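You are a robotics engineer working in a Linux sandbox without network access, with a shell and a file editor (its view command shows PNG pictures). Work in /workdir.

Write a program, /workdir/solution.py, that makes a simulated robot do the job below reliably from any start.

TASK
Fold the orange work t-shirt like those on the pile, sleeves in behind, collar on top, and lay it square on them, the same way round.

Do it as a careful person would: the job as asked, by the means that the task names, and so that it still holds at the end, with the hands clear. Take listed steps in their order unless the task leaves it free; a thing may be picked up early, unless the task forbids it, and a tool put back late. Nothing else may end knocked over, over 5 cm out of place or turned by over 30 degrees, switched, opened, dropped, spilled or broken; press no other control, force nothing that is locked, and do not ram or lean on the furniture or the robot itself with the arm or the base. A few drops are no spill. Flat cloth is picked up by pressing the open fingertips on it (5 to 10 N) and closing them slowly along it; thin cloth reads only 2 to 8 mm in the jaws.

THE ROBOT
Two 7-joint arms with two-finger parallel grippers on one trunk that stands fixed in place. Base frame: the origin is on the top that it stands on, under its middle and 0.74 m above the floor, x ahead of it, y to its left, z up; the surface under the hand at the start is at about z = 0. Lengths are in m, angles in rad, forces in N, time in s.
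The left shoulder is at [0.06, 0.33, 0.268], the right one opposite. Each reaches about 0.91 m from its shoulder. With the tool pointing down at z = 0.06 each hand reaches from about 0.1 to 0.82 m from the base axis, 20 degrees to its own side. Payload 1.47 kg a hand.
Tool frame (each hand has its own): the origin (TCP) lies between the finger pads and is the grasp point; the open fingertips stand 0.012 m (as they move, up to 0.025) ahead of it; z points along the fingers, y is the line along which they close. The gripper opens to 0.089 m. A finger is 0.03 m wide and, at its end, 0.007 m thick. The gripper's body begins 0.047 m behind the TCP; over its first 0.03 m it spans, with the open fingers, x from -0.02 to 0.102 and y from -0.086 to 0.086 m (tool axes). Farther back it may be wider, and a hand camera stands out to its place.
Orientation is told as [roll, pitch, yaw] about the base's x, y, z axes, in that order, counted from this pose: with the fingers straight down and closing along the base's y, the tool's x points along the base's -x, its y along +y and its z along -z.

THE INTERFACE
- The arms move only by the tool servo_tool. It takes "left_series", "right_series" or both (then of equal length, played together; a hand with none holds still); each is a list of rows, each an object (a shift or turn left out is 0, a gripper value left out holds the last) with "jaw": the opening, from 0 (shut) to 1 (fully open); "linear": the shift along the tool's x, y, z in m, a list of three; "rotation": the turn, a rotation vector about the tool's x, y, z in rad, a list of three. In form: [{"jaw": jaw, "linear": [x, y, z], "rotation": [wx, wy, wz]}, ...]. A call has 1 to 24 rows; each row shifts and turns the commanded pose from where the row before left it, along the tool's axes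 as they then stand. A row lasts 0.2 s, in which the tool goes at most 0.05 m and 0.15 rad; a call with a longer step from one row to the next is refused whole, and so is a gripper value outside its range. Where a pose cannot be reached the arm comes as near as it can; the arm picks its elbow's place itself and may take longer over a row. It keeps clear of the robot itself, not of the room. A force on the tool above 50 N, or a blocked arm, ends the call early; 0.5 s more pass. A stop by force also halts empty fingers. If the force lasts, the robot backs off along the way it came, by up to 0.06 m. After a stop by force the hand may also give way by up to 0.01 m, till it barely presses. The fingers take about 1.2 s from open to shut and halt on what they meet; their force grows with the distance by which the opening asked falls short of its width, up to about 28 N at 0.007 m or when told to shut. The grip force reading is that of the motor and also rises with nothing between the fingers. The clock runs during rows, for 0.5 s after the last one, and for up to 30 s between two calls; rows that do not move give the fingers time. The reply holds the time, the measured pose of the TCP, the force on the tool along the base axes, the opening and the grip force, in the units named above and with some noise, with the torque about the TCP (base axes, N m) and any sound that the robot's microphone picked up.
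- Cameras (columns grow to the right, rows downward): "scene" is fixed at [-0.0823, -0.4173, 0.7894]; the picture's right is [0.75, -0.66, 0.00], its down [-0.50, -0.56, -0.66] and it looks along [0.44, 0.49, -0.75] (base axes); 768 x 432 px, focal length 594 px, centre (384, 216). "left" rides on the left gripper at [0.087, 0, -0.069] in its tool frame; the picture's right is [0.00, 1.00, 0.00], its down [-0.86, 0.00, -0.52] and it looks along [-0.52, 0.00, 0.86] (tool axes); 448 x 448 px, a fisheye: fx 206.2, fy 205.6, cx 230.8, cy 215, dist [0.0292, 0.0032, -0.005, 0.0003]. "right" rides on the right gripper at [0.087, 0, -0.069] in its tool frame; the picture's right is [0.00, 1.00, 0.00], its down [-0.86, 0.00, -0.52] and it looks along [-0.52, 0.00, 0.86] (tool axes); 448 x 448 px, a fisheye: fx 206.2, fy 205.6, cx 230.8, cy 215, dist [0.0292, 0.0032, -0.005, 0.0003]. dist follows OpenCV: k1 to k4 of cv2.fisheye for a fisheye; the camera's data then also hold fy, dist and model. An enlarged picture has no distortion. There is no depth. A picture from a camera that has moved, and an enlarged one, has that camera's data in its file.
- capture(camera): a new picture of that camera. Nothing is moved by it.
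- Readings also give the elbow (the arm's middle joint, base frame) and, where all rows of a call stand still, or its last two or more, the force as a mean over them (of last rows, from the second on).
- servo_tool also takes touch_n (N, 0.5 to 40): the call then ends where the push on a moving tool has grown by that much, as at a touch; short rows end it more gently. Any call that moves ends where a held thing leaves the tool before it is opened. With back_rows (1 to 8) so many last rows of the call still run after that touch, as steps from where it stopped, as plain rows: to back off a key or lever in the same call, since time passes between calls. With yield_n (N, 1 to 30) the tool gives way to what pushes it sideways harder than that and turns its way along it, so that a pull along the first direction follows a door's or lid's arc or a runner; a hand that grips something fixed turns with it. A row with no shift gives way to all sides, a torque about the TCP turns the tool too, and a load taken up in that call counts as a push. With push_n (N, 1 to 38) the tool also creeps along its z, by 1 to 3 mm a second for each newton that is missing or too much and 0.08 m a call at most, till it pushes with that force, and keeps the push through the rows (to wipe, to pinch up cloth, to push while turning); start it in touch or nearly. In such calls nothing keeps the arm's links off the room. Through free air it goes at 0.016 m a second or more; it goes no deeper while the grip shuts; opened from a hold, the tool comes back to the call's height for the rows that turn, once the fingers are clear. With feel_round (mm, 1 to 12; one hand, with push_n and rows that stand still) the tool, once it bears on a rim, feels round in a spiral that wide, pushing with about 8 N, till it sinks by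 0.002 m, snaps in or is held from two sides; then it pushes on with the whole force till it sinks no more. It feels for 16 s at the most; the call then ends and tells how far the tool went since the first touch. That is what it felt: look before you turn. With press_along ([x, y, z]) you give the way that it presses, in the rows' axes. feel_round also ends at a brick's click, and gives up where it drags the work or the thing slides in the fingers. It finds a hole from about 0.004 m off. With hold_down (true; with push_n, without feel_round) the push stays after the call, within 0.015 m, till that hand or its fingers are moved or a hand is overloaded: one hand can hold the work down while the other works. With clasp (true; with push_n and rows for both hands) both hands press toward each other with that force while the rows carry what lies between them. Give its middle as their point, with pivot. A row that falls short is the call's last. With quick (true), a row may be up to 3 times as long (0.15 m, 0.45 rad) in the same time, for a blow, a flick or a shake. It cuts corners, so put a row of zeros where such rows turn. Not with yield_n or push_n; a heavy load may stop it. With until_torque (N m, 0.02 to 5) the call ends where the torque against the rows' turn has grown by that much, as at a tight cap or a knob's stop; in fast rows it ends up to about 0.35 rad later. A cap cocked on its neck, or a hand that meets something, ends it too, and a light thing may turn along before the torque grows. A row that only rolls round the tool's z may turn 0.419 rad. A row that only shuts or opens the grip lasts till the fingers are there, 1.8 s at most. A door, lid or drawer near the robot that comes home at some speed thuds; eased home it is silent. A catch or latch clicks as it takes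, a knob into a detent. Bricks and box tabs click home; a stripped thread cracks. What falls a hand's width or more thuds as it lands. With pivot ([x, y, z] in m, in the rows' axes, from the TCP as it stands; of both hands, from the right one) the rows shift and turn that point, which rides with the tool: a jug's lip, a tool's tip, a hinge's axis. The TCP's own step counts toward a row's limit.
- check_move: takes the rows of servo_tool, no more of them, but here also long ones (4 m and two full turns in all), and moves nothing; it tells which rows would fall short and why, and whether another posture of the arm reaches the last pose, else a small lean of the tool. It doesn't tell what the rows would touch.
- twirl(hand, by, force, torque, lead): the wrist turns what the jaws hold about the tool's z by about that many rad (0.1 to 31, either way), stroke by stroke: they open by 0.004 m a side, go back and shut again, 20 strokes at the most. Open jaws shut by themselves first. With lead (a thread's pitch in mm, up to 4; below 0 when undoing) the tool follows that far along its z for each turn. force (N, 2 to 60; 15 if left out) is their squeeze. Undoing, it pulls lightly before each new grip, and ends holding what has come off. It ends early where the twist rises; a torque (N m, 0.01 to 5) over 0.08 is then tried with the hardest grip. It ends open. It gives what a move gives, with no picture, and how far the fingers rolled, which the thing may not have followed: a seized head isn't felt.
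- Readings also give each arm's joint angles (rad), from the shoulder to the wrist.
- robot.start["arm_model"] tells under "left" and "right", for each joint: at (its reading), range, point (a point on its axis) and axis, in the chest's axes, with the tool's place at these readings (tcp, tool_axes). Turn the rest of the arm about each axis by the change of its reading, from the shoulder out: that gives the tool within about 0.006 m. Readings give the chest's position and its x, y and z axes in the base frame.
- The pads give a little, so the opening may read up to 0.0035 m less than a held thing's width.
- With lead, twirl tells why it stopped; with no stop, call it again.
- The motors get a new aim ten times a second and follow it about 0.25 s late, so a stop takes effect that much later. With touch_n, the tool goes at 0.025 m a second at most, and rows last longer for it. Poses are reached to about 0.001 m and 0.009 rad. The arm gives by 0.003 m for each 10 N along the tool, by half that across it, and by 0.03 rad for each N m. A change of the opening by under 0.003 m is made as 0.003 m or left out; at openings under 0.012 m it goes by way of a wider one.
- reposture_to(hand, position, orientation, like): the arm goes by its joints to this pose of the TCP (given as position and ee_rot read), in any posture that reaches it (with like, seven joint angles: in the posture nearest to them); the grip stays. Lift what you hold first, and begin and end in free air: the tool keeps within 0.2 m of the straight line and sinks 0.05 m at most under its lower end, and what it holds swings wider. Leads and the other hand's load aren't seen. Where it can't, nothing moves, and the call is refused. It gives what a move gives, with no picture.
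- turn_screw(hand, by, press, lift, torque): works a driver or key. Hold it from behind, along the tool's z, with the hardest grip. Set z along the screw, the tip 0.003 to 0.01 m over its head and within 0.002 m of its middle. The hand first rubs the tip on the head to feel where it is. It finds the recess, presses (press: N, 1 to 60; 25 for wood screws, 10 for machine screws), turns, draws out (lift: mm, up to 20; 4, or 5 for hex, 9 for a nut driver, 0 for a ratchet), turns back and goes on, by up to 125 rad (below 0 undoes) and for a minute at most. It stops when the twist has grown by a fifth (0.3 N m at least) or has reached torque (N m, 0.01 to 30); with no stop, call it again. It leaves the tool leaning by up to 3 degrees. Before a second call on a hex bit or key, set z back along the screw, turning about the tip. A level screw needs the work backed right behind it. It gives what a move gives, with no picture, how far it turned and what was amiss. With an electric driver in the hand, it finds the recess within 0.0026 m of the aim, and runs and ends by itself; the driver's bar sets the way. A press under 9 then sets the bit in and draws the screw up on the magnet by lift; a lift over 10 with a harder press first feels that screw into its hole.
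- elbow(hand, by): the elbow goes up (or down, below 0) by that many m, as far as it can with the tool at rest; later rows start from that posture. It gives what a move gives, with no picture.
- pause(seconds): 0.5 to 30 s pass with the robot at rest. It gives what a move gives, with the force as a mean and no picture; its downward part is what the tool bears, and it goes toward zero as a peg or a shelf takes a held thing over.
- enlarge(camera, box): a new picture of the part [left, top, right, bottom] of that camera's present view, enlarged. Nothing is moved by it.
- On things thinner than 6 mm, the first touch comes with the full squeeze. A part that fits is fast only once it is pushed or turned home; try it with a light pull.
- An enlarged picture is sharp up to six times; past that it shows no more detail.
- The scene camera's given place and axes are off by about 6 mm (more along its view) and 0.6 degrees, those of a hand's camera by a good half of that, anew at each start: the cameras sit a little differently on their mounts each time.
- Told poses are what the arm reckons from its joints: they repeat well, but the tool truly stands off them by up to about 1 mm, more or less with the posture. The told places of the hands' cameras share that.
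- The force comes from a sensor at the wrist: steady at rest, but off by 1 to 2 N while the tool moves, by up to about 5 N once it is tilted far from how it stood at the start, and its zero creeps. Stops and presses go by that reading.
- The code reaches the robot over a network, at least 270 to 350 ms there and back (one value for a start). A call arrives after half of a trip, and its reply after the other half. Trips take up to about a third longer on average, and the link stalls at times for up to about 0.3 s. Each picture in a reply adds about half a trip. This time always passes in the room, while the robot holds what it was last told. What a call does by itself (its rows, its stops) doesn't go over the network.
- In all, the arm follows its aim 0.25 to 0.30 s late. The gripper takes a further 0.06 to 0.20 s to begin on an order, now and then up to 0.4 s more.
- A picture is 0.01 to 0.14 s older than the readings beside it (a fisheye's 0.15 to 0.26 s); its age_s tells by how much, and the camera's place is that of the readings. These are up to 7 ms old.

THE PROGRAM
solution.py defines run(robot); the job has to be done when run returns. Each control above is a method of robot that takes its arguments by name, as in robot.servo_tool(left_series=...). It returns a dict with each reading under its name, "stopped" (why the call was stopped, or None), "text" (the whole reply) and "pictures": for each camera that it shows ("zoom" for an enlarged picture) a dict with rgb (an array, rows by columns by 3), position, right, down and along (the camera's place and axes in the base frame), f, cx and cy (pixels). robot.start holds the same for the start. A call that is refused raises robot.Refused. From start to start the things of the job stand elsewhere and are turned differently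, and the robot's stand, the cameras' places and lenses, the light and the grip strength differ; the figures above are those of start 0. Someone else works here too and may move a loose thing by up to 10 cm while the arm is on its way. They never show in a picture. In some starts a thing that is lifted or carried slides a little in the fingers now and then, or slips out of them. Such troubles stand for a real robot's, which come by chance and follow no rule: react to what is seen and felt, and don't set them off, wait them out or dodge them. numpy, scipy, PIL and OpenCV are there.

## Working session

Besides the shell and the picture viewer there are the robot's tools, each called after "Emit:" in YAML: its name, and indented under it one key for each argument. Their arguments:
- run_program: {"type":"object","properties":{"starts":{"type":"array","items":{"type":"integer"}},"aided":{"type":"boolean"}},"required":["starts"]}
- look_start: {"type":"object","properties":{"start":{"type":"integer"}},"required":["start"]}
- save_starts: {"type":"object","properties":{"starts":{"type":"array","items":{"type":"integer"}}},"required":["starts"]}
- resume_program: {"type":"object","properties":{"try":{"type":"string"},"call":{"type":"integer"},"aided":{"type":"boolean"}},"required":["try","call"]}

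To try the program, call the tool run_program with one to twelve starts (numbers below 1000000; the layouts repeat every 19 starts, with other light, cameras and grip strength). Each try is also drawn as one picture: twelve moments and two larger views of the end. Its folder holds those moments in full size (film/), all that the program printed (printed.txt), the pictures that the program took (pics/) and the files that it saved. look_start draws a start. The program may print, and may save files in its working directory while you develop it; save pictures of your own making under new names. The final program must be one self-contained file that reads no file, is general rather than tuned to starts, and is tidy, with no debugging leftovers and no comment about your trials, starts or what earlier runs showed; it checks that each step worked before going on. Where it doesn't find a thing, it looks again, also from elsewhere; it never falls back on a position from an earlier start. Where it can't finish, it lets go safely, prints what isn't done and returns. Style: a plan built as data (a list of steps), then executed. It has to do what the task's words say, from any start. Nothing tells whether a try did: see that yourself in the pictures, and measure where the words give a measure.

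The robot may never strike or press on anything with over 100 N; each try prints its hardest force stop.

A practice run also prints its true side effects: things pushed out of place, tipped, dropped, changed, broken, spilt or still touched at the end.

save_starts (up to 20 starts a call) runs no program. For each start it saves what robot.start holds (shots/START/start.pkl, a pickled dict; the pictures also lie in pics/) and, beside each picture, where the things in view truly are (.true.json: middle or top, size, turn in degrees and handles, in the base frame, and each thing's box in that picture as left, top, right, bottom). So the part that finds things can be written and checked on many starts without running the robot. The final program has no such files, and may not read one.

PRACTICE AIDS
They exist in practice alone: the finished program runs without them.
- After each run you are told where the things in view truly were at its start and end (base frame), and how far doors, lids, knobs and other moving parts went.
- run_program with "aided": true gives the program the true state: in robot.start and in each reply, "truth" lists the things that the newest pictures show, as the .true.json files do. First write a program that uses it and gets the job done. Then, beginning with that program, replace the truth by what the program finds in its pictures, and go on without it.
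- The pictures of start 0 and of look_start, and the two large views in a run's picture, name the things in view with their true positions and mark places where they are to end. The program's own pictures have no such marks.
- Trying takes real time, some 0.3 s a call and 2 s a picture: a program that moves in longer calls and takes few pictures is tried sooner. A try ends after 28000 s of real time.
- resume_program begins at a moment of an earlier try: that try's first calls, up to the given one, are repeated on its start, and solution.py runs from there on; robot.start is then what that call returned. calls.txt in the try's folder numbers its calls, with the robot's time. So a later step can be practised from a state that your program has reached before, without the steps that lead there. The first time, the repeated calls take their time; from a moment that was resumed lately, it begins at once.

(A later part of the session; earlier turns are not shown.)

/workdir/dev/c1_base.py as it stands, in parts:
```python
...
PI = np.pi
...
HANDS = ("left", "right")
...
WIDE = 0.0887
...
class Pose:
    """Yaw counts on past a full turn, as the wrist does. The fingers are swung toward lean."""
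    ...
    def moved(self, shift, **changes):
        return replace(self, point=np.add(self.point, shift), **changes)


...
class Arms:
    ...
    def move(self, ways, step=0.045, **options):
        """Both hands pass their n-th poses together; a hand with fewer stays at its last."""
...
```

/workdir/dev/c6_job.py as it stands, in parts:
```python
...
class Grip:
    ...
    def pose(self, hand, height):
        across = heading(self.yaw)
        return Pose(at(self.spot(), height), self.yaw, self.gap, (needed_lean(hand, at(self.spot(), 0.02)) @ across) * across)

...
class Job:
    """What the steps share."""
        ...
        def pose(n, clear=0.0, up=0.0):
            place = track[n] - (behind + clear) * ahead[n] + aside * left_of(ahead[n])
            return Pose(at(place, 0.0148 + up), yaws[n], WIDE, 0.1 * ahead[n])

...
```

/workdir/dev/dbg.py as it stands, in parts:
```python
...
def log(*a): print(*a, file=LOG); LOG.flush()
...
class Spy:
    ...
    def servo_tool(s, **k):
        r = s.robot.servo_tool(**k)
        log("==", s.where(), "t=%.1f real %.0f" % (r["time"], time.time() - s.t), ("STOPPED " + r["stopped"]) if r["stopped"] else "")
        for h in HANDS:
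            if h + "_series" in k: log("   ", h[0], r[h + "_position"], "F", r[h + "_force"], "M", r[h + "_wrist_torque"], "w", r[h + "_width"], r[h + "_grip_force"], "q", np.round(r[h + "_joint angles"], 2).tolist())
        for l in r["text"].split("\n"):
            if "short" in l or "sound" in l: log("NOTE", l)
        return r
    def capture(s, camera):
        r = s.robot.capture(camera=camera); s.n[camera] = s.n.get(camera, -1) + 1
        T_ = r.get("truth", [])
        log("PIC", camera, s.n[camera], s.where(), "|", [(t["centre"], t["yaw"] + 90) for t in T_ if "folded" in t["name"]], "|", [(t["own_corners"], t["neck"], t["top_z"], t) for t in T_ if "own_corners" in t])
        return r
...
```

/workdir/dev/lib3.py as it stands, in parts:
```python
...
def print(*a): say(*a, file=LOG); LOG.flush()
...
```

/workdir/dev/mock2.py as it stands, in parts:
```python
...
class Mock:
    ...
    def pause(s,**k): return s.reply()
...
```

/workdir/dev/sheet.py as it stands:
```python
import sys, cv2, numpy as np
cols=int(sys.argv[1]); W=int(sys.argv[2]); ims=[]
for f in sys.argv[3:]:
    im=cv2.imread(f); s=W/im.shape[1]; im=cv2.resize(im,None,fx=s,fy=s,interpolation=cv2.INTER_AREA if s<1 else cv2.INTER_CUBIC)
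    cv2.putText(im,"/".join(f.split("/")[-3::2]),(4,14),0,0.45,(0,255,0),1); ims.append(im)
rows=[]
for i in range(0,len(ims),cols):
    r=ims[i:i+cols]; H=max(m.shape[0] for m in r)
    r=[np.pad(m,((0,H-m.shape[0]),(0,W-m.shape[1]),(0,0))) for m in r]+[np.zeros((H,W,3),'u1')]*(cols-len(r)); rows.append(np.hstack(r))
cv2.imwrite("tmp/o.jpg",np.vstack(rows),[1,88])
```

Emit:
resume_program:
  try: "033_start540"
  call: 57
  aided: true

```text
start 540: the program crashed; ended at 154 s after 3 calls; force stops 0; side effects: shirt is still touched; picture: runs/036_start540/film.png
truly, at the start (base frame, m): orange work t-shirt middle [0.237, -0.145, 0.017], its own corners (two of the hem, then the upper outer ends) [[0.363, 0.118, 0.002], [0.013, -0.178, 0.002], [0.464, -0.298, 0.002], [0.233, -0.065, 0.07]], the middle of its top edge [0.286, -0.184, 0.04], 35% lying open; folded orange t-shirt middle [0.247, -0.686, 0.029], turned -105.0 degrees; folded orange t-shirt middle [0.25, -0.678, 0.009], turned -108.0 degrees
truly, at the end (base frame, m): orange work t-shirt middle [0.347, 0.19, 0.013], its own corners (two of the hem, then the upper outer ends) [[0.311, 0.304, 0.009], [0.389, 0.298, 0.01], [0.491, 0.202, 0.019], [0.392, 0.269, 0.021]], the middle of its top edge [0.332, 0.302, 0.027], 26% lying open
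Traceback (most recent call last):
  File "solution.py", line 889, in run
    arms.move({"right": [P["right"].moved((-0.04, 0, 0.08), opening=0.04)]}); peek()
    ~~~~~~~~~^^^^^^^^^^^^^^^^^^^^^^^^^^^^^^^^^^^^^^^^^^^^^^^^^^^^^^^^^^^^^^^
  File "solution.py", line 311, in move
    require(distance(self.reading[hand + "_position"], pose.point) < 0.03, f"the {hand} hand did not get there")
    ~~~~~~~^^^^^^^^^^^^^^^^^^^^^^^^^^^^^^^^^^^^^^^^^^^^^^^^^^^^^^^^^^^^^^^^^^^^^^^^^^^^^^^^^^^^^^^^^^^^^^^^^^^^^
  File "solution.py", line 31, in require
    raise Trouble(complaint)
<run_path>.Trouble: the right hand did not get there
```

```bash
cd /workdir; d=$(ls -d runs/*_start540 | tail -1); echo $d; ls runs/033_start540/pics | grep png | tr '\n' ' '; python3 dev/sheet.py 3 560 $(ls runs/033_start540/pics/*right.png | sed -n 5,7p) $(ls $d/pics/*right.png | tail -3)
```

```text
runs/036_start540
000_left.png 000_right.png 000_scene.png 003_left.png 007_right.png 012_left.png 015_left.png 027_left.png 030_left.png 033_left.png 035_left.png 036_right.png 048_left.png 052_left.png 053_right.png 061_left.png 065_left.png 066_right.png 070_left.png 071_right.png 076_left.png 077_right.png 081_left.png 083_left.png 085_left.png 090_left.png 092_left.png 094_left.png 097_left.png 098_left.png 100_left.png 102_left.png 104_left.png 108_left.png 110_left.png 112_left.png 117_left.png 119_left.png 121_left.png 125_left.png 127_left.png 129_left.png 134_left.png 136_left.png 138_left.png 140_left.png 142_left.png 145_left.png 149_left.png 151_left.png 153_left.png 
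```

View /workdir/tmp/o.jpg

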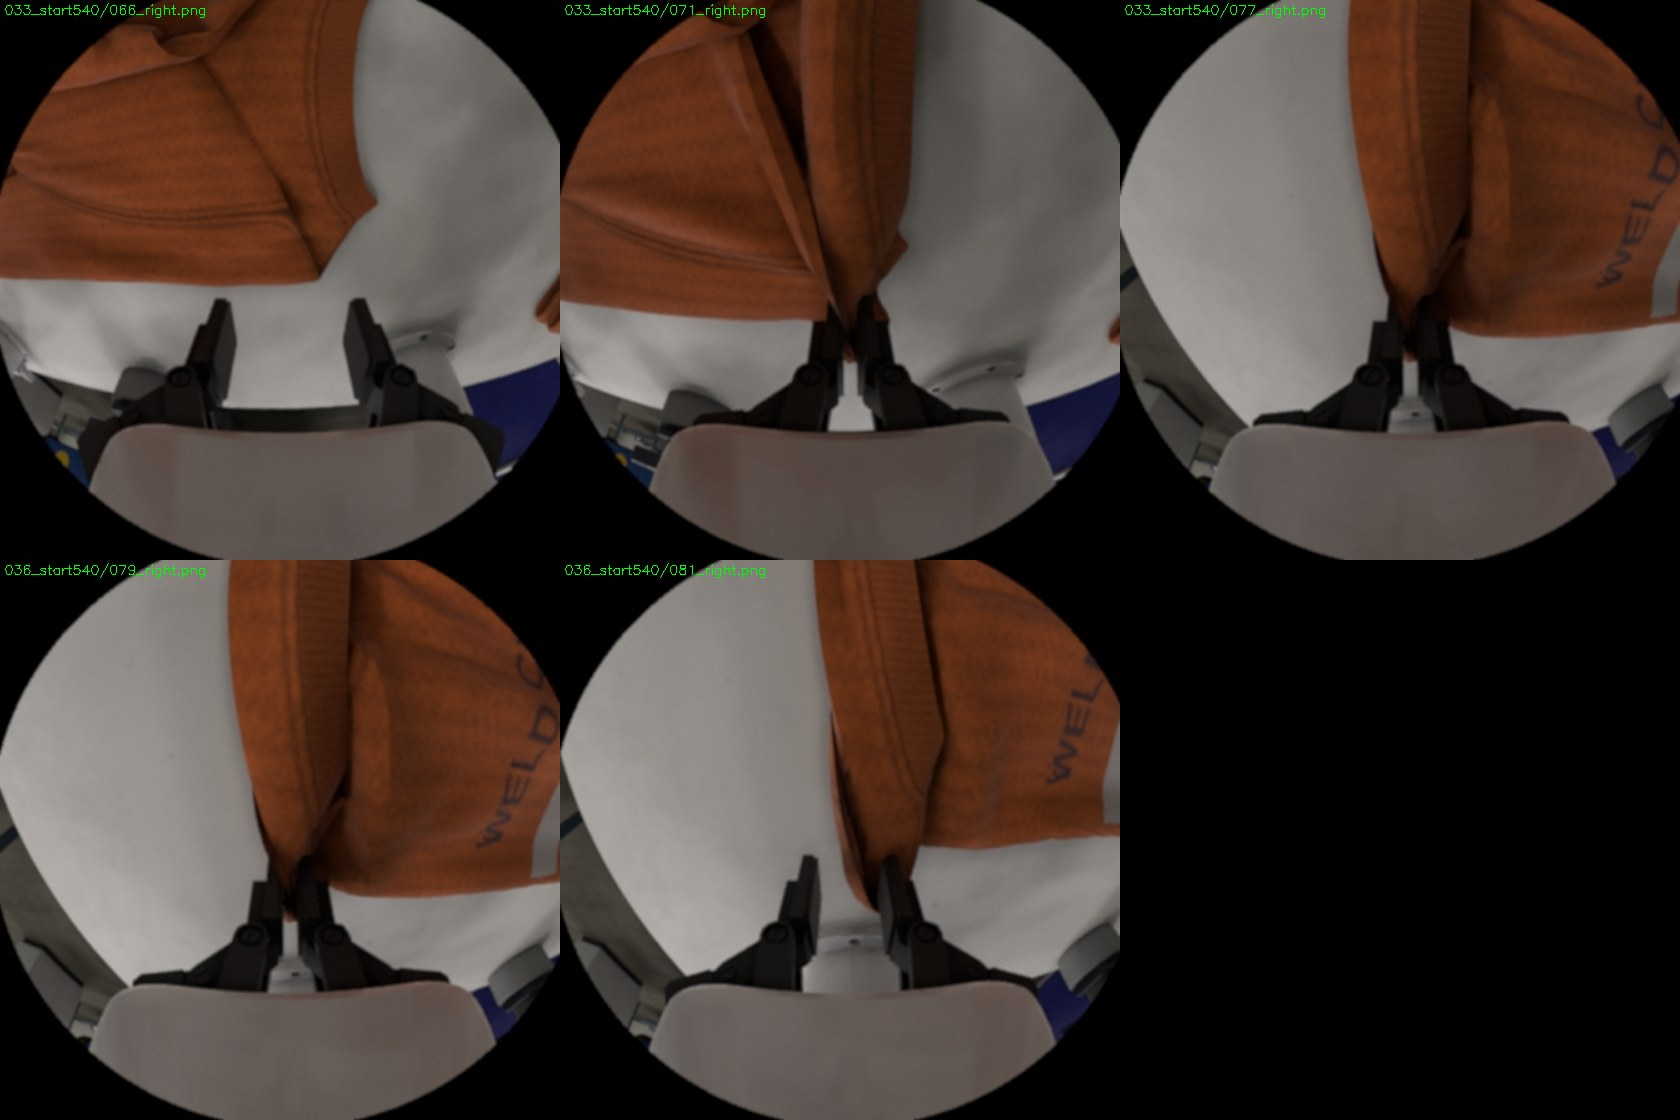

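```bash
cd /workdir; cut -c1-330 runs/036_start540/log.txt; cat runs/036_start540/calls.txt | tail -4
```

```text
== _run_code:88/_run_module_as_main:203 t=151.3 real 38 
    r [0.1955, 0.3313, 0.0515] F [4.3, -0.1, -0.1] M [0.05, -0.14, 0.07] w 0.0301 0.2 q [0.83, 1.2, 1.04, 1.13, -1.0, 1.3, 1.82]
PIC right 0 peek:886/_run_code:88 | [] | [([[0.311, 0.304, 0.009], [0.389, 0.298, 0.01], [0.491, 0.202, 0.019], [0.392, 0.269, 0.021]], [0.332, 0.304, 0.027], 0.045, {'name': 'orange work t-shirt', 'centre': [0.347, 0.191, 0.013], 'corners': [[0.213, 0.028, 0.012], [0.476, 0.043, 0.008], [0.458, 0.34, 0.01], [0.176, 0.325, 0.026
== _run_code:88/_run_module_as_main:203 t=153.5 real 69 
    r [0.1954, 0.3318, 0.0511] F [4.3, 0.0, 0.3] M [0.07, -0.15, 0.1] w 0.04 0.1 q [0.83, 1.2, 1.04, 1.13, -1.0, 1.3, 1.82]
NOTE right hand out of reach, approached as far as the arm can: row 1 (row 1: the arm would meet the other arm; short by 0.035 m and 0.0 rad)
57 148.6 s capture
58 151.3 s servo_tool
59 151.6 s capture
60 153.5 s servo_tool
```

```bash
cd /workdir; cat > dev/rel1.py <<'EOF'

def run(robot):
    spy = Spy(robot)
    job = Job(spy); arms = job.arms
    def peek():
        for c in ("right",): spy.capture(camera=c)
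    P = dict(arms.pose); R = P["right"]
    arms.move({"left": [P["left"].moved((0, 0, z), opening=0.04) for z in (0, 0.03, 0.08)] + [Pose((0.48, 0.48, 0.3), PI)]})
    arms.move({"right": [R.moved((0, 0.02, 0), opening=WIDE), R.moved((0, 0.03, 0), opening=WIDE), R.moved((0, 0.03, 0.03)), R.moved((0, 0.03, 0.06))]}); peek()
    U = arms.pose["right"]
    arms.move({"right": [U.moved((0, 0, 0), opening=0.0), U.moved((0, 0, 0), opening=0.04)]}); peek()
    U = arms.pose["right"]
    spy.servo_tool(right_series=[dict(linear=[0, 0, 0.03]), dict(linear=[0, 0, -0.1]), dict(linear=[0, 0, 0]), dict(linear=[0, 0, 0.07])], quick=True); peek()
    arms.move({"right": [replace(U, lean=U.lean + np.array([0, 0.5]))]}); peek()
    arms.move({"right": [U.moved((0, -0.02, 0.1)), U.moved((0, -0.02, 0.15))]}); peek()
EOF
(cat dev/c1_base.py dev/c6_job.py dev/dbg.py dev/rel1.py) > solution.py
```

```text
(no output)
```

Emit:
resume_program:
  try: "033_start540"
  call: 57
  aided: true

```text
start 540: the program crashed; ended at 165 s after 8 calls; force stops 0; side effects: none; picture: runs/037_start540/film.png
truly, at the start (base frame, m): orange work t-shirt middle [0.237, -0.145, 0.017], its own corners (two of the hem, then the upper outer ends) [[0.363, 0.118, 0.002], [0.013, -0.178, 0.002], [0.464, -0.298, 0.002], [0.233, -0.065, 0.07]], the middle of its top edge [0.286, -0.184, 0.04], 35% lying open; folded orange t-shirt middle [0.247, -0.686, 0.029], turned -105.0 degrees; folded orange t-shirt middle [0.25, -0.678, 0.009], turned -108.0 degrees
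truly, at the end (base frame, m): orange work t-shirt middle [0.349, 0.193, 0.012], its own corners (two of the hem, then the upper outer ends) [[0.32, 0.305, 0.016], [0.389, 0.297, 0.012], [0.492, 0.201, 0.019], [0.395, 0.267, 0.023]], the middle of its top edge [0.333, 0.395, 0.002], 30% lying open
Traceback (most recent call last):
  File "solution.py", line 894, in run
    arms.move({"right": [replace(U, lean=U.lean + np.array([0, 0.5]))]}); peek()
    ~~~~~~~~~^^^^^^^^^^^^^^^^^^^^^^^^^^^^^^^^^^^^^^^^^^^^^^^^^^^^^^^^^^^
  File "solution.py", line 311, in move
    require(distance(self.reading[hand + "_position"], pose.point) < 0.03, f"the {hand} hand did not get there")
    ~~~~~~~^^^^^^^^^^^^^^^^^^^^^^^^^^^^^^^^^^^^^^^^^^^^^^^^^^^^^^^^^^^^^^^^^^^^^^^^^^^^^^^^^^^^^^^^^^^^^^^^^^^^^
  File "solution.py", line 31, in require
    raise Trouble(complaint)
<run_path>.Trouble: the right hand did not get there
```

```bash
cd /workdir; d=$(ls -d runs/*_start540 | tail -1); echo $d; grep -v PIC $d/log.txt | cut -c1-200; python3 dev/sheet.py 3 500 $(ls $d/pics/*right.png | tail -n +2)
```

```text
runs/037_start540
== _run_code:88/_run_module_as_main:203 t=153.1 real 69 
    l [0.4815, 0.4798, 0.2993] F [0.3, 0.0, -0.1] M [0.0, 0.05, -0.01] w 0.0403 0.0 q [-0.49, -0.1, 0.14, 1.95, 0.02, 1.3, -0.35]
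== _run_code:88/_run_module_as_main:203 t=155.0 real 90 
    r [0.2323, 0.362, 0.101] F [-0.3, -0.4, 0.2] M [0.07, -0.08, 0.0] w 0.0883 0.0 q [1.14, 1.17, 0.54, 0.67, -0.5, 1.39, 1.51]
== _run_code:88/_run_module_as_main:203 t=159.7 real 124 
    r [0.2323, 0.3619, 0.1014] F [-0.2, 0.1, -0.1] M [-0.01, -0.04, -0.01] w 0.04 0.0 q [1.14, 1.17, 0.54, 0.67, -0.5, 1.39, 1.51]
== _run_code:88/_run_module_as_main:203 t=162.3 real 129 
    r [0.2316, 0.3607, 0.149] F [-0.4, -0.2, 0.1] M [0.02, -0.06, 0.0] w 0.04 0.2 q [1.24, 1.22, 0.49, 0.39, -0.45, 1.57, 1.45]
NOTE right hand out of reach, approached as far as the arm can: row 2 (row 2: the arm is stretched; short by 0.023 m and 0.0 rad)
== _run_code:88/_run_module_as_main:203 t=164.6 real 132 
    r [0.2311, 0.3606, 0.1498] F [0.1, -0.4, 0.6] M [0.01, 0.01, -0.01] w 0.04 0.0 q [0.76, 0.74, 0.68, 1.59, -0.56, 0.5, 1.66]
```

View /workdir/tmp/o.jpg

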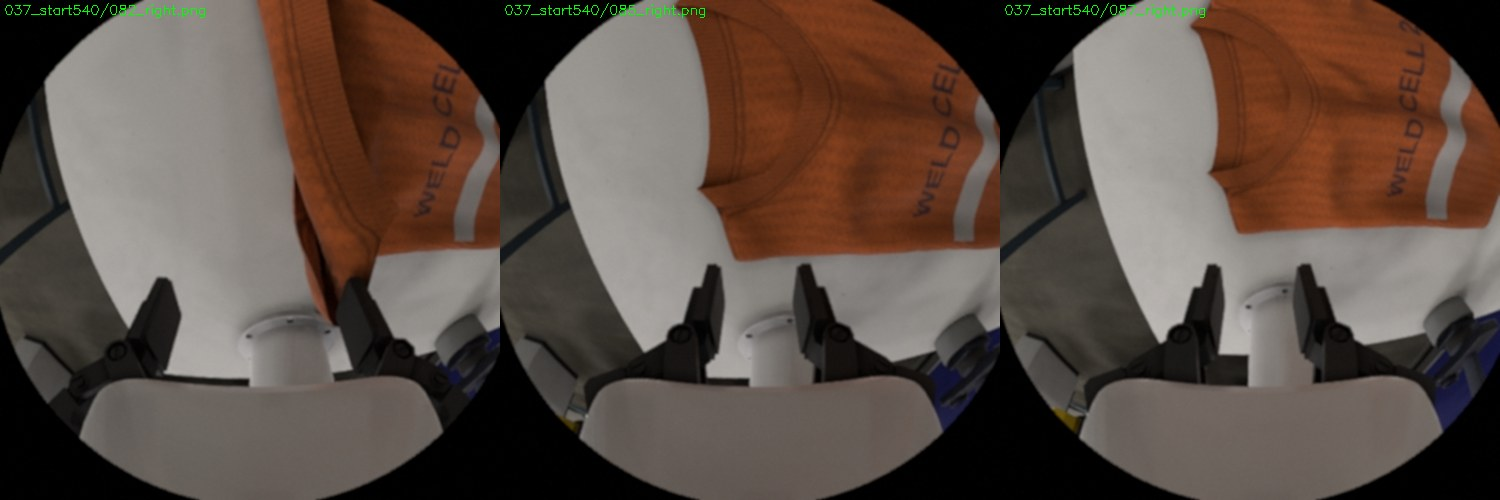

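```bash
cd /workdir; cat > dev/rel1.py <<'EOF'

def run(robot):
    spy = Spy(robot)
    job = Job(spy); arms = job.arms
    def peek():
        for c in ("right",): spy.capture(camera=c)
    P = dict(arms.pose); R = P["right"]
    arms.move({h: [P[h].moved((0, y, z), opening=0.04) for y, z in ((0.005, 0), (0.01, 0.03), (0.01, 0.06))] for h in HANDS})
    spy.pause(seconds=4); peek()
    U = dict(arms.pose)
    arms.move({h: [U[h].moved((0, 0, 0), opening=o) for o in (0.014, 0.04)] for h in HANDS}); peek()
    arms.move({h: [U[h].moved((0, 0, 0), opening=o) for o in (0.0, 0.04)] for h in HANDS}); peek()
EOF
(cat dev/c1_base.py dev/c6_job.py dev/dbg.py dev/rel1.py) > solution.py
```

```text
(no output)
```

Emit:
resume_program:
  try: "033_start540"
  call: 57
  aided: true

```text
start 540: the program ran to its end; ended at 163 s after 7 calls; force stops 0; side effects: shirt is still touched; picture: runs/038_start540/film.png
truly, at the start (base frame, m): orange work t-shirt middle [0.237, -0.145, 0.017], its own corners (two of the hem, then the upper outer ends) [[0.363, 0.118, 0.002], [0.013, -0.178, 0.002], [0.464, -0.298, 0.002], [0.233, -0.065, 0.07]], the middle of its top edge [0.286, -0.184, 0.04], 35% lying open; folded orange t-shirt middle [0.247, -0.686, 0.029], turned -105.0 degrees; folded orange t-shirt middle [0.25, -0.678, 0.009], turned -108.0 degrees
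truly, at the end (base frame, m): orange work t-shirt middle [0.349, 0.192, 0.014], its own corners (two of the hem, then the upper outer ends) [[0.32, 0.304, 0.017], [0.389, 0.298, 0.012], [0.492, 0.201, 0.019], [0.395, 0.268, 0.023]], the middle of its top edge [0.335, 0.361, 0.04], 28% lying open
```

```bash
cd /workdir; d=$(ls -d runs/*_start540 | tail -1); echo $d; grep -v PIC $d/log.txt | cut -c1-200; python3 dev/sheet.py 3 500 $(ls $d/pics/*right.png | tail -n +2)
```

```text
runs/038_start540
== _run_code:88/_run_module_as_main:203 t=151.1 real 29 
    l [0.4573, 0.3377, 0.1031] F [0.4, 0.0, -0.3] M [0.0, 0.06, 0.0] w 0.0403 0.1 q [-0.36, 0.06, 0.34, 2.34, -0.03, 0.9, -0.03]
    r [0.2324, 0.342, 0.1011] F [-0.4, -0.2, -0.4] M [0.03, -0.08, 0.0] w 0.04 0.1 q [1.04, 1.03, 0.58, 0.96, -0.51, 1.28, 1.56]
== _run_code:88/_run_module_as_main:203 t=158.9 real 101 
    l [0.4573, 0.3377, 0.103] F [0.5, 0.1, -0.2] M [-0.02, 0.08, 0.0] w 0.0403 0.1 q [-0.36, 0.06, 0.34, 2.34, -0.03, 0.9, -0.03]
    r [0.2324, 0.342, 0.101] F [-0.2, -0.4, -0.2] M [0.06, -0.05, 0.0] w 0.04 0.2 q [1.04, 1.03, 0.58, 0.96, -0.51, 1.28, 1.56]
== _run_code:88/_run_module_as_main:203 t=162.1 real 132 
    l [0.4573, 0.3377, 0.1029] F [0.4, 0.0, -0.2] M [0.0, 0.06, -0.01] w 0.04 0.0 q [-0.36, 0.06, 0.34, 2.34, -0.03, 0.9, -0.03]
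    r [0.2325, 0.3417, 0.1017] F [-0.3, -0.1, -0.2] M [0.02, -0.07, 0.0] w 0.04 0.1 q [1.04, 1.03, 0.58, 0.96, -0.51, 1.28, 1.56]
```

View /workdir/tmp/o.jpg

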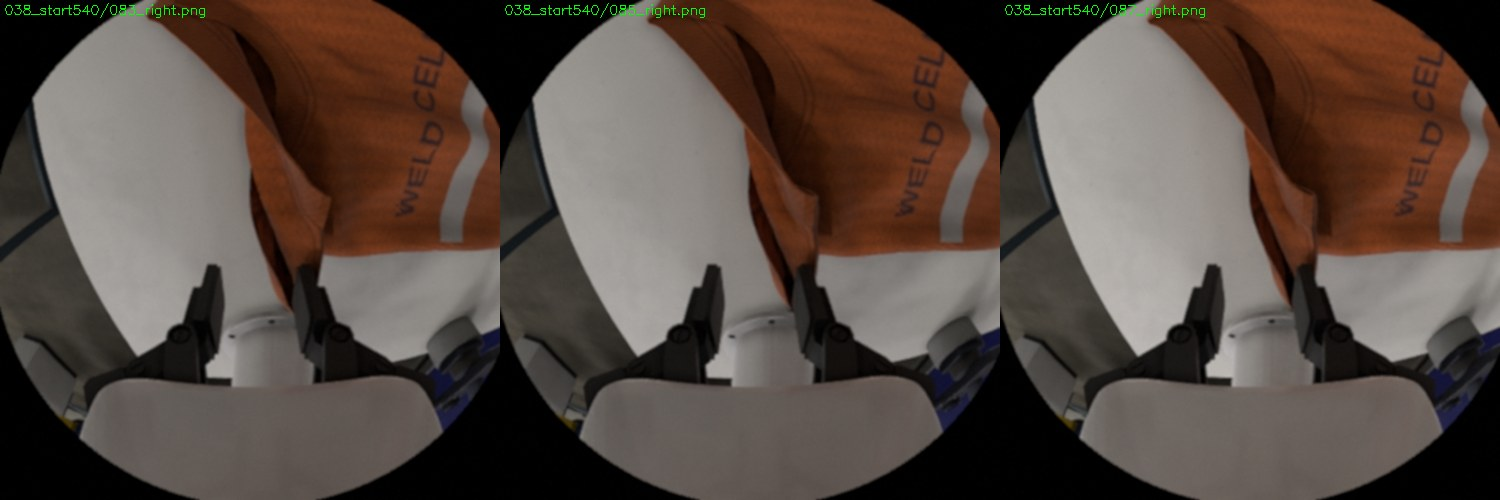

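```bash
cd /workdir; cat > dev/rel1.py <<'EOF'

def run(robot):
    spy = Spy(robot)
    job = Job(spy); arms = job.arms
    def peek():
        for c in ("right",): spy.capture(camera=c)
    P = dict(arms.pose); R = P["right"]
    def go(*yz):
        arms.move({h: [P[h].moved((0, y, z), opening=0.04, lean=None if h == "right" else P[h].lean) for y, z in yz] for h in HANDS}); peek()
    go((0.01, 0), (0.025, 0.03), (0.045, 0.06))
    go((0.06, 0.065))
    go((0.075, 0.07))
    arms.move({"left": [Pose((0.50, 0.3, 0.26), PI)], "right": [Pose((0.26, 0.15, 0.22), P["right"].yaw)]}); peek()
EOF
(cat dev/c1_base.py dev/c6_job.py dev/dbg.py dev/rel1.py) > solution.py
```

```text
(no output)
```

Emit:
resume_program:
  try: "033_start540"
  call: 57
  aided: true

```text
start 540: the program ran to its end; ended at 158 s after 8 calls; force stops 0; side effects: none; picture: runs/039_start540/film.png
truly, at the start (base frame, m): orange work t-shirt middle [0.237, -0.145, 0.017], its own corners (two of the hem, then the upper outer ends) [[0.363, 0.118, 0.002], [0.013, -0.178, 0.002], [0.464, -0.298, 0.002], [0.233, -0.065, 0.07]], the middle of its top edge [0.286, -0.184, 0.04], 35% lying open; folded orange t-shirt middle [0.247, -0.686, 0.029], turned -105.0 degrees; folded orange t-shirt middle [0.25, -0.678, 0.009], turned -108.0 degrees
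truly, at the end (base frame, m): orange work t-shirt middle [0.35, 0.193, 0.012], its own corners (two of the hem, then the upper outer ends) [[0.322, 0.305, 0.017], [0.389, 0.298, 0.012], [0.492, 0.201, 0.019], [0.396, 0.268, 0.024]], the middle of its top edge [0.342, 0.396, 0.002], 30% lying open
```

```bash
cd /workdir; d=$(ls -d runs/*_start540 | tail -1); echo $d; grep -v PIC $d/log.txt | cut -c1-200; python3 dev/sheet.py 4 430 $(ls $d/pics/*right.png | tail -n +2)
```

```text
runs/039_start540
== go:889/_run_code:88 t=151.1 real 33 
    l [0.458, 0.3727, 0.1029] F [0.4, 0.0, -0.3] M [0.0, 0.06, 0.0] w 0.0403 0.1 q [-0.4, 0.07, 0.31, 2.33, -0.05, 0.9, -0.1]
    r [0.233, 0.3767, 0.1016] F [-0.5, -0.3, 0.1] M [0.04, -0.08, -0.02] w 0.04 0.2 q [1.03, 1.02, 0.57, 1.02, -0.55, 1.07, 1.6]
== go:889/_run_code:88 t=152.8 real 38 
    l [0.4583, 0.3876, 0.1079] F [0.3, 0.0, -0.2] M [0.01, 0.04, -0.01] w 0.0403 0.2 q [-0.42, 0.07, 0.29, 2.31, -0.05, 0.91, -0.13]
    r [0.233, 0.3914, 0.1058] F [-0.3, -0.2, 0.1] M [0.03, -0.06, -0.02] w 0.04 0.1 q [1.05, 1.03, 0.57, 0.99, -0.56, 1.03, 1.6]
== go:889/_run_code:88 t=154.5 real 41 
    l [0.4577, 0.4038, 0.1127] F [0.3, 0.1, -0.3] M [0.0, 0.05, 0.0] w 0.0403 0.0 q [-0.44, 0.06, 0.27, 2.3, -0.05, 0.93, -0.17]
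    r [0.2325, 0.4068, 0.1111] F [-0.6, 0.0, 0.2] M [0.0, -0.08, -0.03] w 0.04 0.1 q [1.06, 1.04, 0.56, 0.99, -0.58, 0.96, 1.61]
== _run_code:88/_run_module_as_main:203 t=157.6 real 46 
    l [0.5006, 0.3003, 0.2592] F [0.3, 0.1, -0.3] M [-0.01, 0.05, -0.01] w 0.0403 0.1 q [-0.32, -0.12, 0.37, 2.07, 0.05, 1.18, 0.03]
    r [0.2596, 0.1508, 0.2199] F [-0.3, -0.1, -0.1] M [0.0, -0.05, -0.01] w 0.04 0.1 q [0.44, 0.24, 0.81, 1.85, -0.2, 1.13, 1.35]
```

View /workdir/tmp/o.jpg

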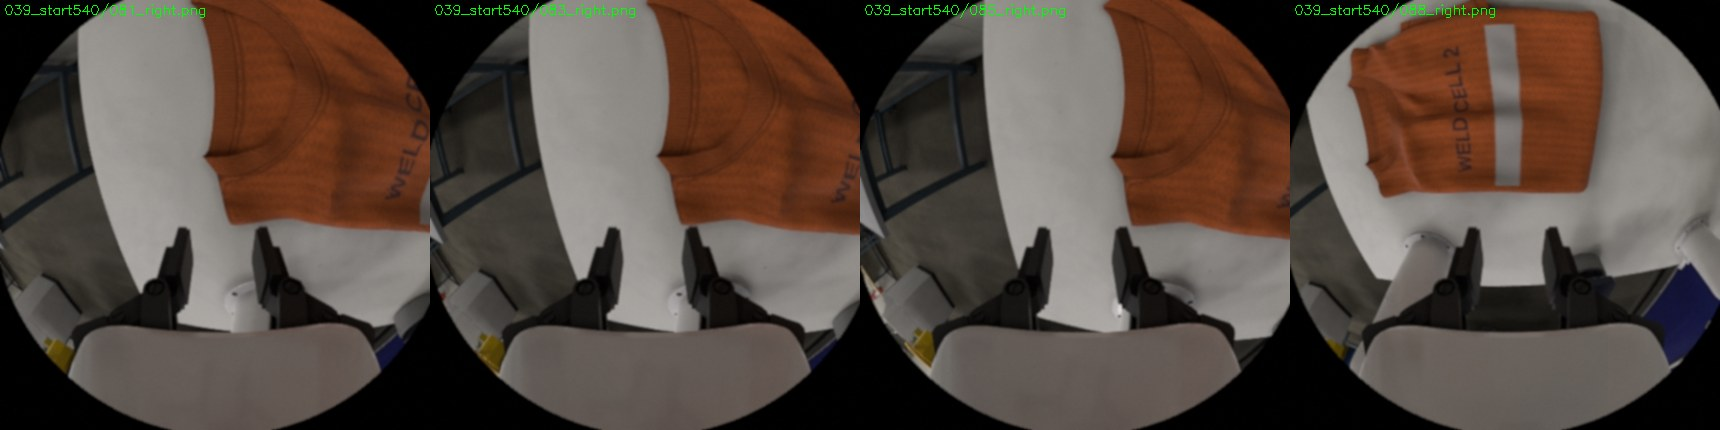

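```bash
cd /workdir; python3 - <<'EOF'
import re,glob,ast
for f in sorted(glob.glob("runs/033_*/log.txt")):
    L=open(f).read().split("\n")
    i=next((k for k,l in enumerate(L) if l.startswith("== let_go") and "fold_in_half" in l),None)
    if i is None: continue
    hand=[l for l in L[:i] if l.startswith("    r ")][-1]; handl=[l for l in L[:i] if l.startswith("    l ")][-1]
    pic=next(l for l in L[i:] if l.startswith("PIC"))
    t=ast.literal_eval(pic.split("|")[2].strip())[0]
    seen=next((l for l in L[i:] if l.startswith("SEEN")),"")
    print(f.split("/")[1], hand[6:31], handl[6:31], "neck",t[1],"hem",t[0][0][1],t[0][1][1], seen[14:])
EOF
grep -h "NOTE" runs/03[23]_*/log.txt | cut -c1-150 | sort | uniq -c | sort -rn | head -20
```

```text
033_start385 [0.2537, 0.3454, 0.0431]  [0.4705, 0.3211, 0.0427]  neck [0.362, 0.341, 0.02] hem 0.313 0.302  [0.328, 0.152] 82.9 deg box [-0.123, -0.159] [0.221, 0.13]
033_start410 [0.2401, 0.3331, 0.0424]  [0.4675, 0.303, 0.0426] F neck [0.355, 0.373, 0.002] hem 0.317 0.309  [0.318, 0.134] 82.6 deg box [-0.111, -0.163] [0.252, 0.126]
033_start431 [0.2435, 0.3387, 0.0425]  [0.4609, 0.3223, 0.0437]  neck [0.364, 0.377, 0.002] hem 0.319 0.318  [0.325, 0.138] 83.7 deg box [-0.11, -0.165] [0.249, 0.124]
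033_start451 [0.2548, 0.3439, 0.042] F [0.4605, 0.323, 0.0428] F neck [0.359, 0.387, 0.002] hem 0.317 0.303  [0.329, 0.149] 82.1 deg box [-0.115, -0.158] [0.237, 0.122]
033_start473 [0.251, 0.3402, 0.0428] F [0.4643, 0.3237, 0.0431]  neck [0.371, 0.376, 0.002] hem 0.309 0.296  [0.328, 0.154] 86.7 deg box [-0.125, -0.172] [0.237, 0.128]
033_start490 [0.2429, 0.3338, 0.0427]  [0.4732, 0.3227, 0.0434]  neck [0.357, 0.373, 0.018] hem 0.31 0.317  [0.336, 0.143] 85.2 deg box [-0.115, -0.153] [0.247, 0.14]
033_start510 [0.2478, 0.3351, 0.0437]  [0.4584, 0.3174, 0.0435]  neck [0.363, 0.378, 0.002] hem 0.309 0.306  [0.322, 0.144] 83.4 deg box [-0.118, -0.156] [0.245, 0.134]
033_start513 [0.2515, 0.3455, 0.0428]  [0.4539, 0.3192, 0.0436]  neck [0.369, 0.365, 0.002] hem 0.327 0.314  [0.321, 0.15] 82.7 deg box [-0.116, -0.147] [0.242, 0.131]
033_start540 [0.232, 0.3312, 0.0413] F [0.4573, 0.3275, 0.0436]  neck [0.354, 0.154, 0.028] hem 0.301 0.296 
033_start557 [0.2522, 0.3413, 0.0433]  [0.4651, 0.3154, 0.043] F neck [0.379, 0.367, 0.002] hem 0.325 0.314  [0.332, 0.144] 83.1 deg box [-0.114, -0.157] [0.241, 0.124]
033_start579 [0.2384, 0.3446, 0.0427]  [0.4575, 0.3158, 0.0423]  neck [0.351, 0.33, 0.015] hem 0.31 0.316  [0.308, 0.146] 78.9 deg box [-0.121, -0.166] [0.221, 0.133]
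033_start590 [0.2555, 0.3429, 0.0422]  [0.4666, 0.3179, 0.0437]  neck [0.375, 0.381, 0.002] hem 0.322 0.316  [0.327, 0.147] 81.3 deg box [-0.114, -0.163] [0.246, 0.135]
      1 NOTE right hand out of reach, approached as far as the arm can: row 15 (row 15: the arm would meet the other arm; short by 0.035 m and 0.035 rad)
      1 NOTE right hand out of reach, approached as far as the arm can: row 15 (row 15: the arm would meet the other arm; short by 0.034 m and 0.035 rad)
      1 NOTE right hand out of reach, approached as far as the arm can: row 15 (row 15: the arm would meet the other arm; short by 0.033 m and 0.035 rad)
```

```bash
cd /workdir; grep -B3 "NOTE" runs/03[23]_*/log.txt | cut -c1-220; ls dev; cat dev/mock7.py | head -120
```

```text
runs/032_start16/log.txt-    l [0.2999, 0.1712, 0.3599] F [0.5, -0.6, 0.7] M [0.09, 0.09, -0.02] w 0.0884 0.1 q [0.35, -0.65, 0.16, 2.22, 0.09, 1.56, -0.07]
runs/032_start16/log.txt-== pinch:479/spread_out:591 t=208.2 real 2794 
runs/032_start16/log.txt-    r [0.4162, 0.0806, 0.1946] F [-0.5, -0.2, 0.1] M [0.02, -0.07, 0.01] w 0.0404 0.1 q [-0.1, 0.44, 1.1, 1.86, -0.46, 1.05, 0.59]
runs/032_start16/log.txt:NOTE right hand out of reach, approached as far as the arm can: row 15 (row 15: the arm would meet the other arm; short by 0.033 m and 0.035 rad)
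--
runs/032_start16/log.txt-    l [0.2994, 0.1697, 0.3604] F [0.0, -0.7, 0.3] M [0.11, 0.0, 0.01] w 0.0884 0.0 q [0.33, -0.65, 0.17, 2.22, 0.1, 1.56, -0.07]
runs/032_start16/log.txt-== pinch:479/spread_out:591 t=235.8 real 2833 
runs/032_start16/log.txt-    r [0.4155, 0.0791, 0.1948] F [-0.6, 0.0, 0.0] M [0.0, -0.09, 0.0] w 0.0404 0.0 q [0.08, 0.32, 0.86, 1.87, -0.29, 1.0, 0.42]
runs/032_start16/log.txt:NOTE right hand out of reach, approached as far as the arm can: row 15 (row 15: the arm would meet the other arm; short by 0.034 m and 0.035 rad)
--
runs/032_start16/log.txt-    l [0.2988, 0.169, 0.3594] F [0.2, -0.2, 0.2] M [0.03, 0.04, 0.0] w 0.0884 0.0 q [0.32, -0.65, 0.18, 2.22, 0.11, 1.56, -0.08]
runs/032_start16/log.txt-== pinch:479/spread_out:591 t=257.6 real 2867 
runs/032_start16/log.txt-    r [0.4164, 0.0778, 0.1954] F [-0.2, 0.1, 0.3] M [-0.01, -0.06, -0.01] w 0.04 0.2 q [-0.02, 0.36, 0.98, 1.87, -0.36, 1.02, 0.48]
runs/032_start16/log.txt:NOTE right hand out of reach, approached as far as the arm can: row 15 (row 15: the arm would meet the other arm; short by 0.035 m and 0.035 rad)
build.sh
c1_base.py
c1_base_024.py
c1_base_031.py
c2_job.py
c3_job.py
c4_job.py
c5_job.py
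c6_job.py
dbg.py
dry1.py
e1.py
e2.py
e3.py
e4.py
e5.py
e6.py
e7.py
e7a.py
e8.py
ext.py
half.py
heap.py
keys.py
kin.py
last.py
lat.py
lib0.py
lib1.py
lib2.py
lib3.py
lib4.py
meas.py
meas2.py
mock.py
mock2.py
mock3.py
mock4.py
mock5.py
mock6.py
mock7.py
mont.py
near.py
nth.py
pinches.py
pp.py
probe.py
probe2.py
rel1.py
sel.py
sheet.py
stack.py
tab.py
tips.py
tops.py
tpl.py
v15.py
v16.py
v17.py
v19.py
v20.py
v24.py
v26.py
v32.py
v33.py
view.py
vis.py
# replays the overview pictures of a recorded run through the present solution.py (catches errors, checks reach)
import sys; sys.path.insert(0,'/workdir/dev')
from mock6 import *
import re
def feed7(run,n):
    P=sel.pics(run,n); w=lambda pat:[p['file'] for p in P if re.search(pat,p['where'])]
    return dict(spread_out=w('^spread_out'),lies_open=w('lies_open')[:1],lies_face_down=w(r'lies_face_down:\d+/_?run')[:1],lies_as_strip=w('lies_as_strip')[:1],lies_folded=w('lies_folded')[:1],see_pile=w('see_pile')[1:2],lies_on_pile=w('lies_on_pile')[:1])
if __name__=='__main__':
    run,n=sys.argv[1],int(sys.argv[2])
    for v in sys.argv[3:] or ['0']:
        m=M6(n,[]); m.q=feed7(run,n); m.names={}
        sol=solution(); sol.KEYS={(0,0,0,0):int(v)}; sc=sol.share_of_cloth
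        sol.share_of_cloth=lambda *a,**k: sc(*a,**k) if inspect.stack()[1].function=='lies_on_pile' else 0.5
        sol.Arms.width=lambda s,h:0.009
        sp=sol.Job.see_pile
        def see_pile(s,near):
            if s.home is None: return sp(s,near)
            s.look_from('right',sol.views_of_pile(near)[0])
            s.pile=sol.Frame(near,0.0,np.zeros((3,2))); return s.pile
        sol.Job.see_pile=see_pile
        sol.run(m); print('calls',m.calls,'time',m.t); reach3(m); print(''.join(l for l in open('log.txt') if l[:4] in('SEEN','PINC','CAME','STAC')))
```

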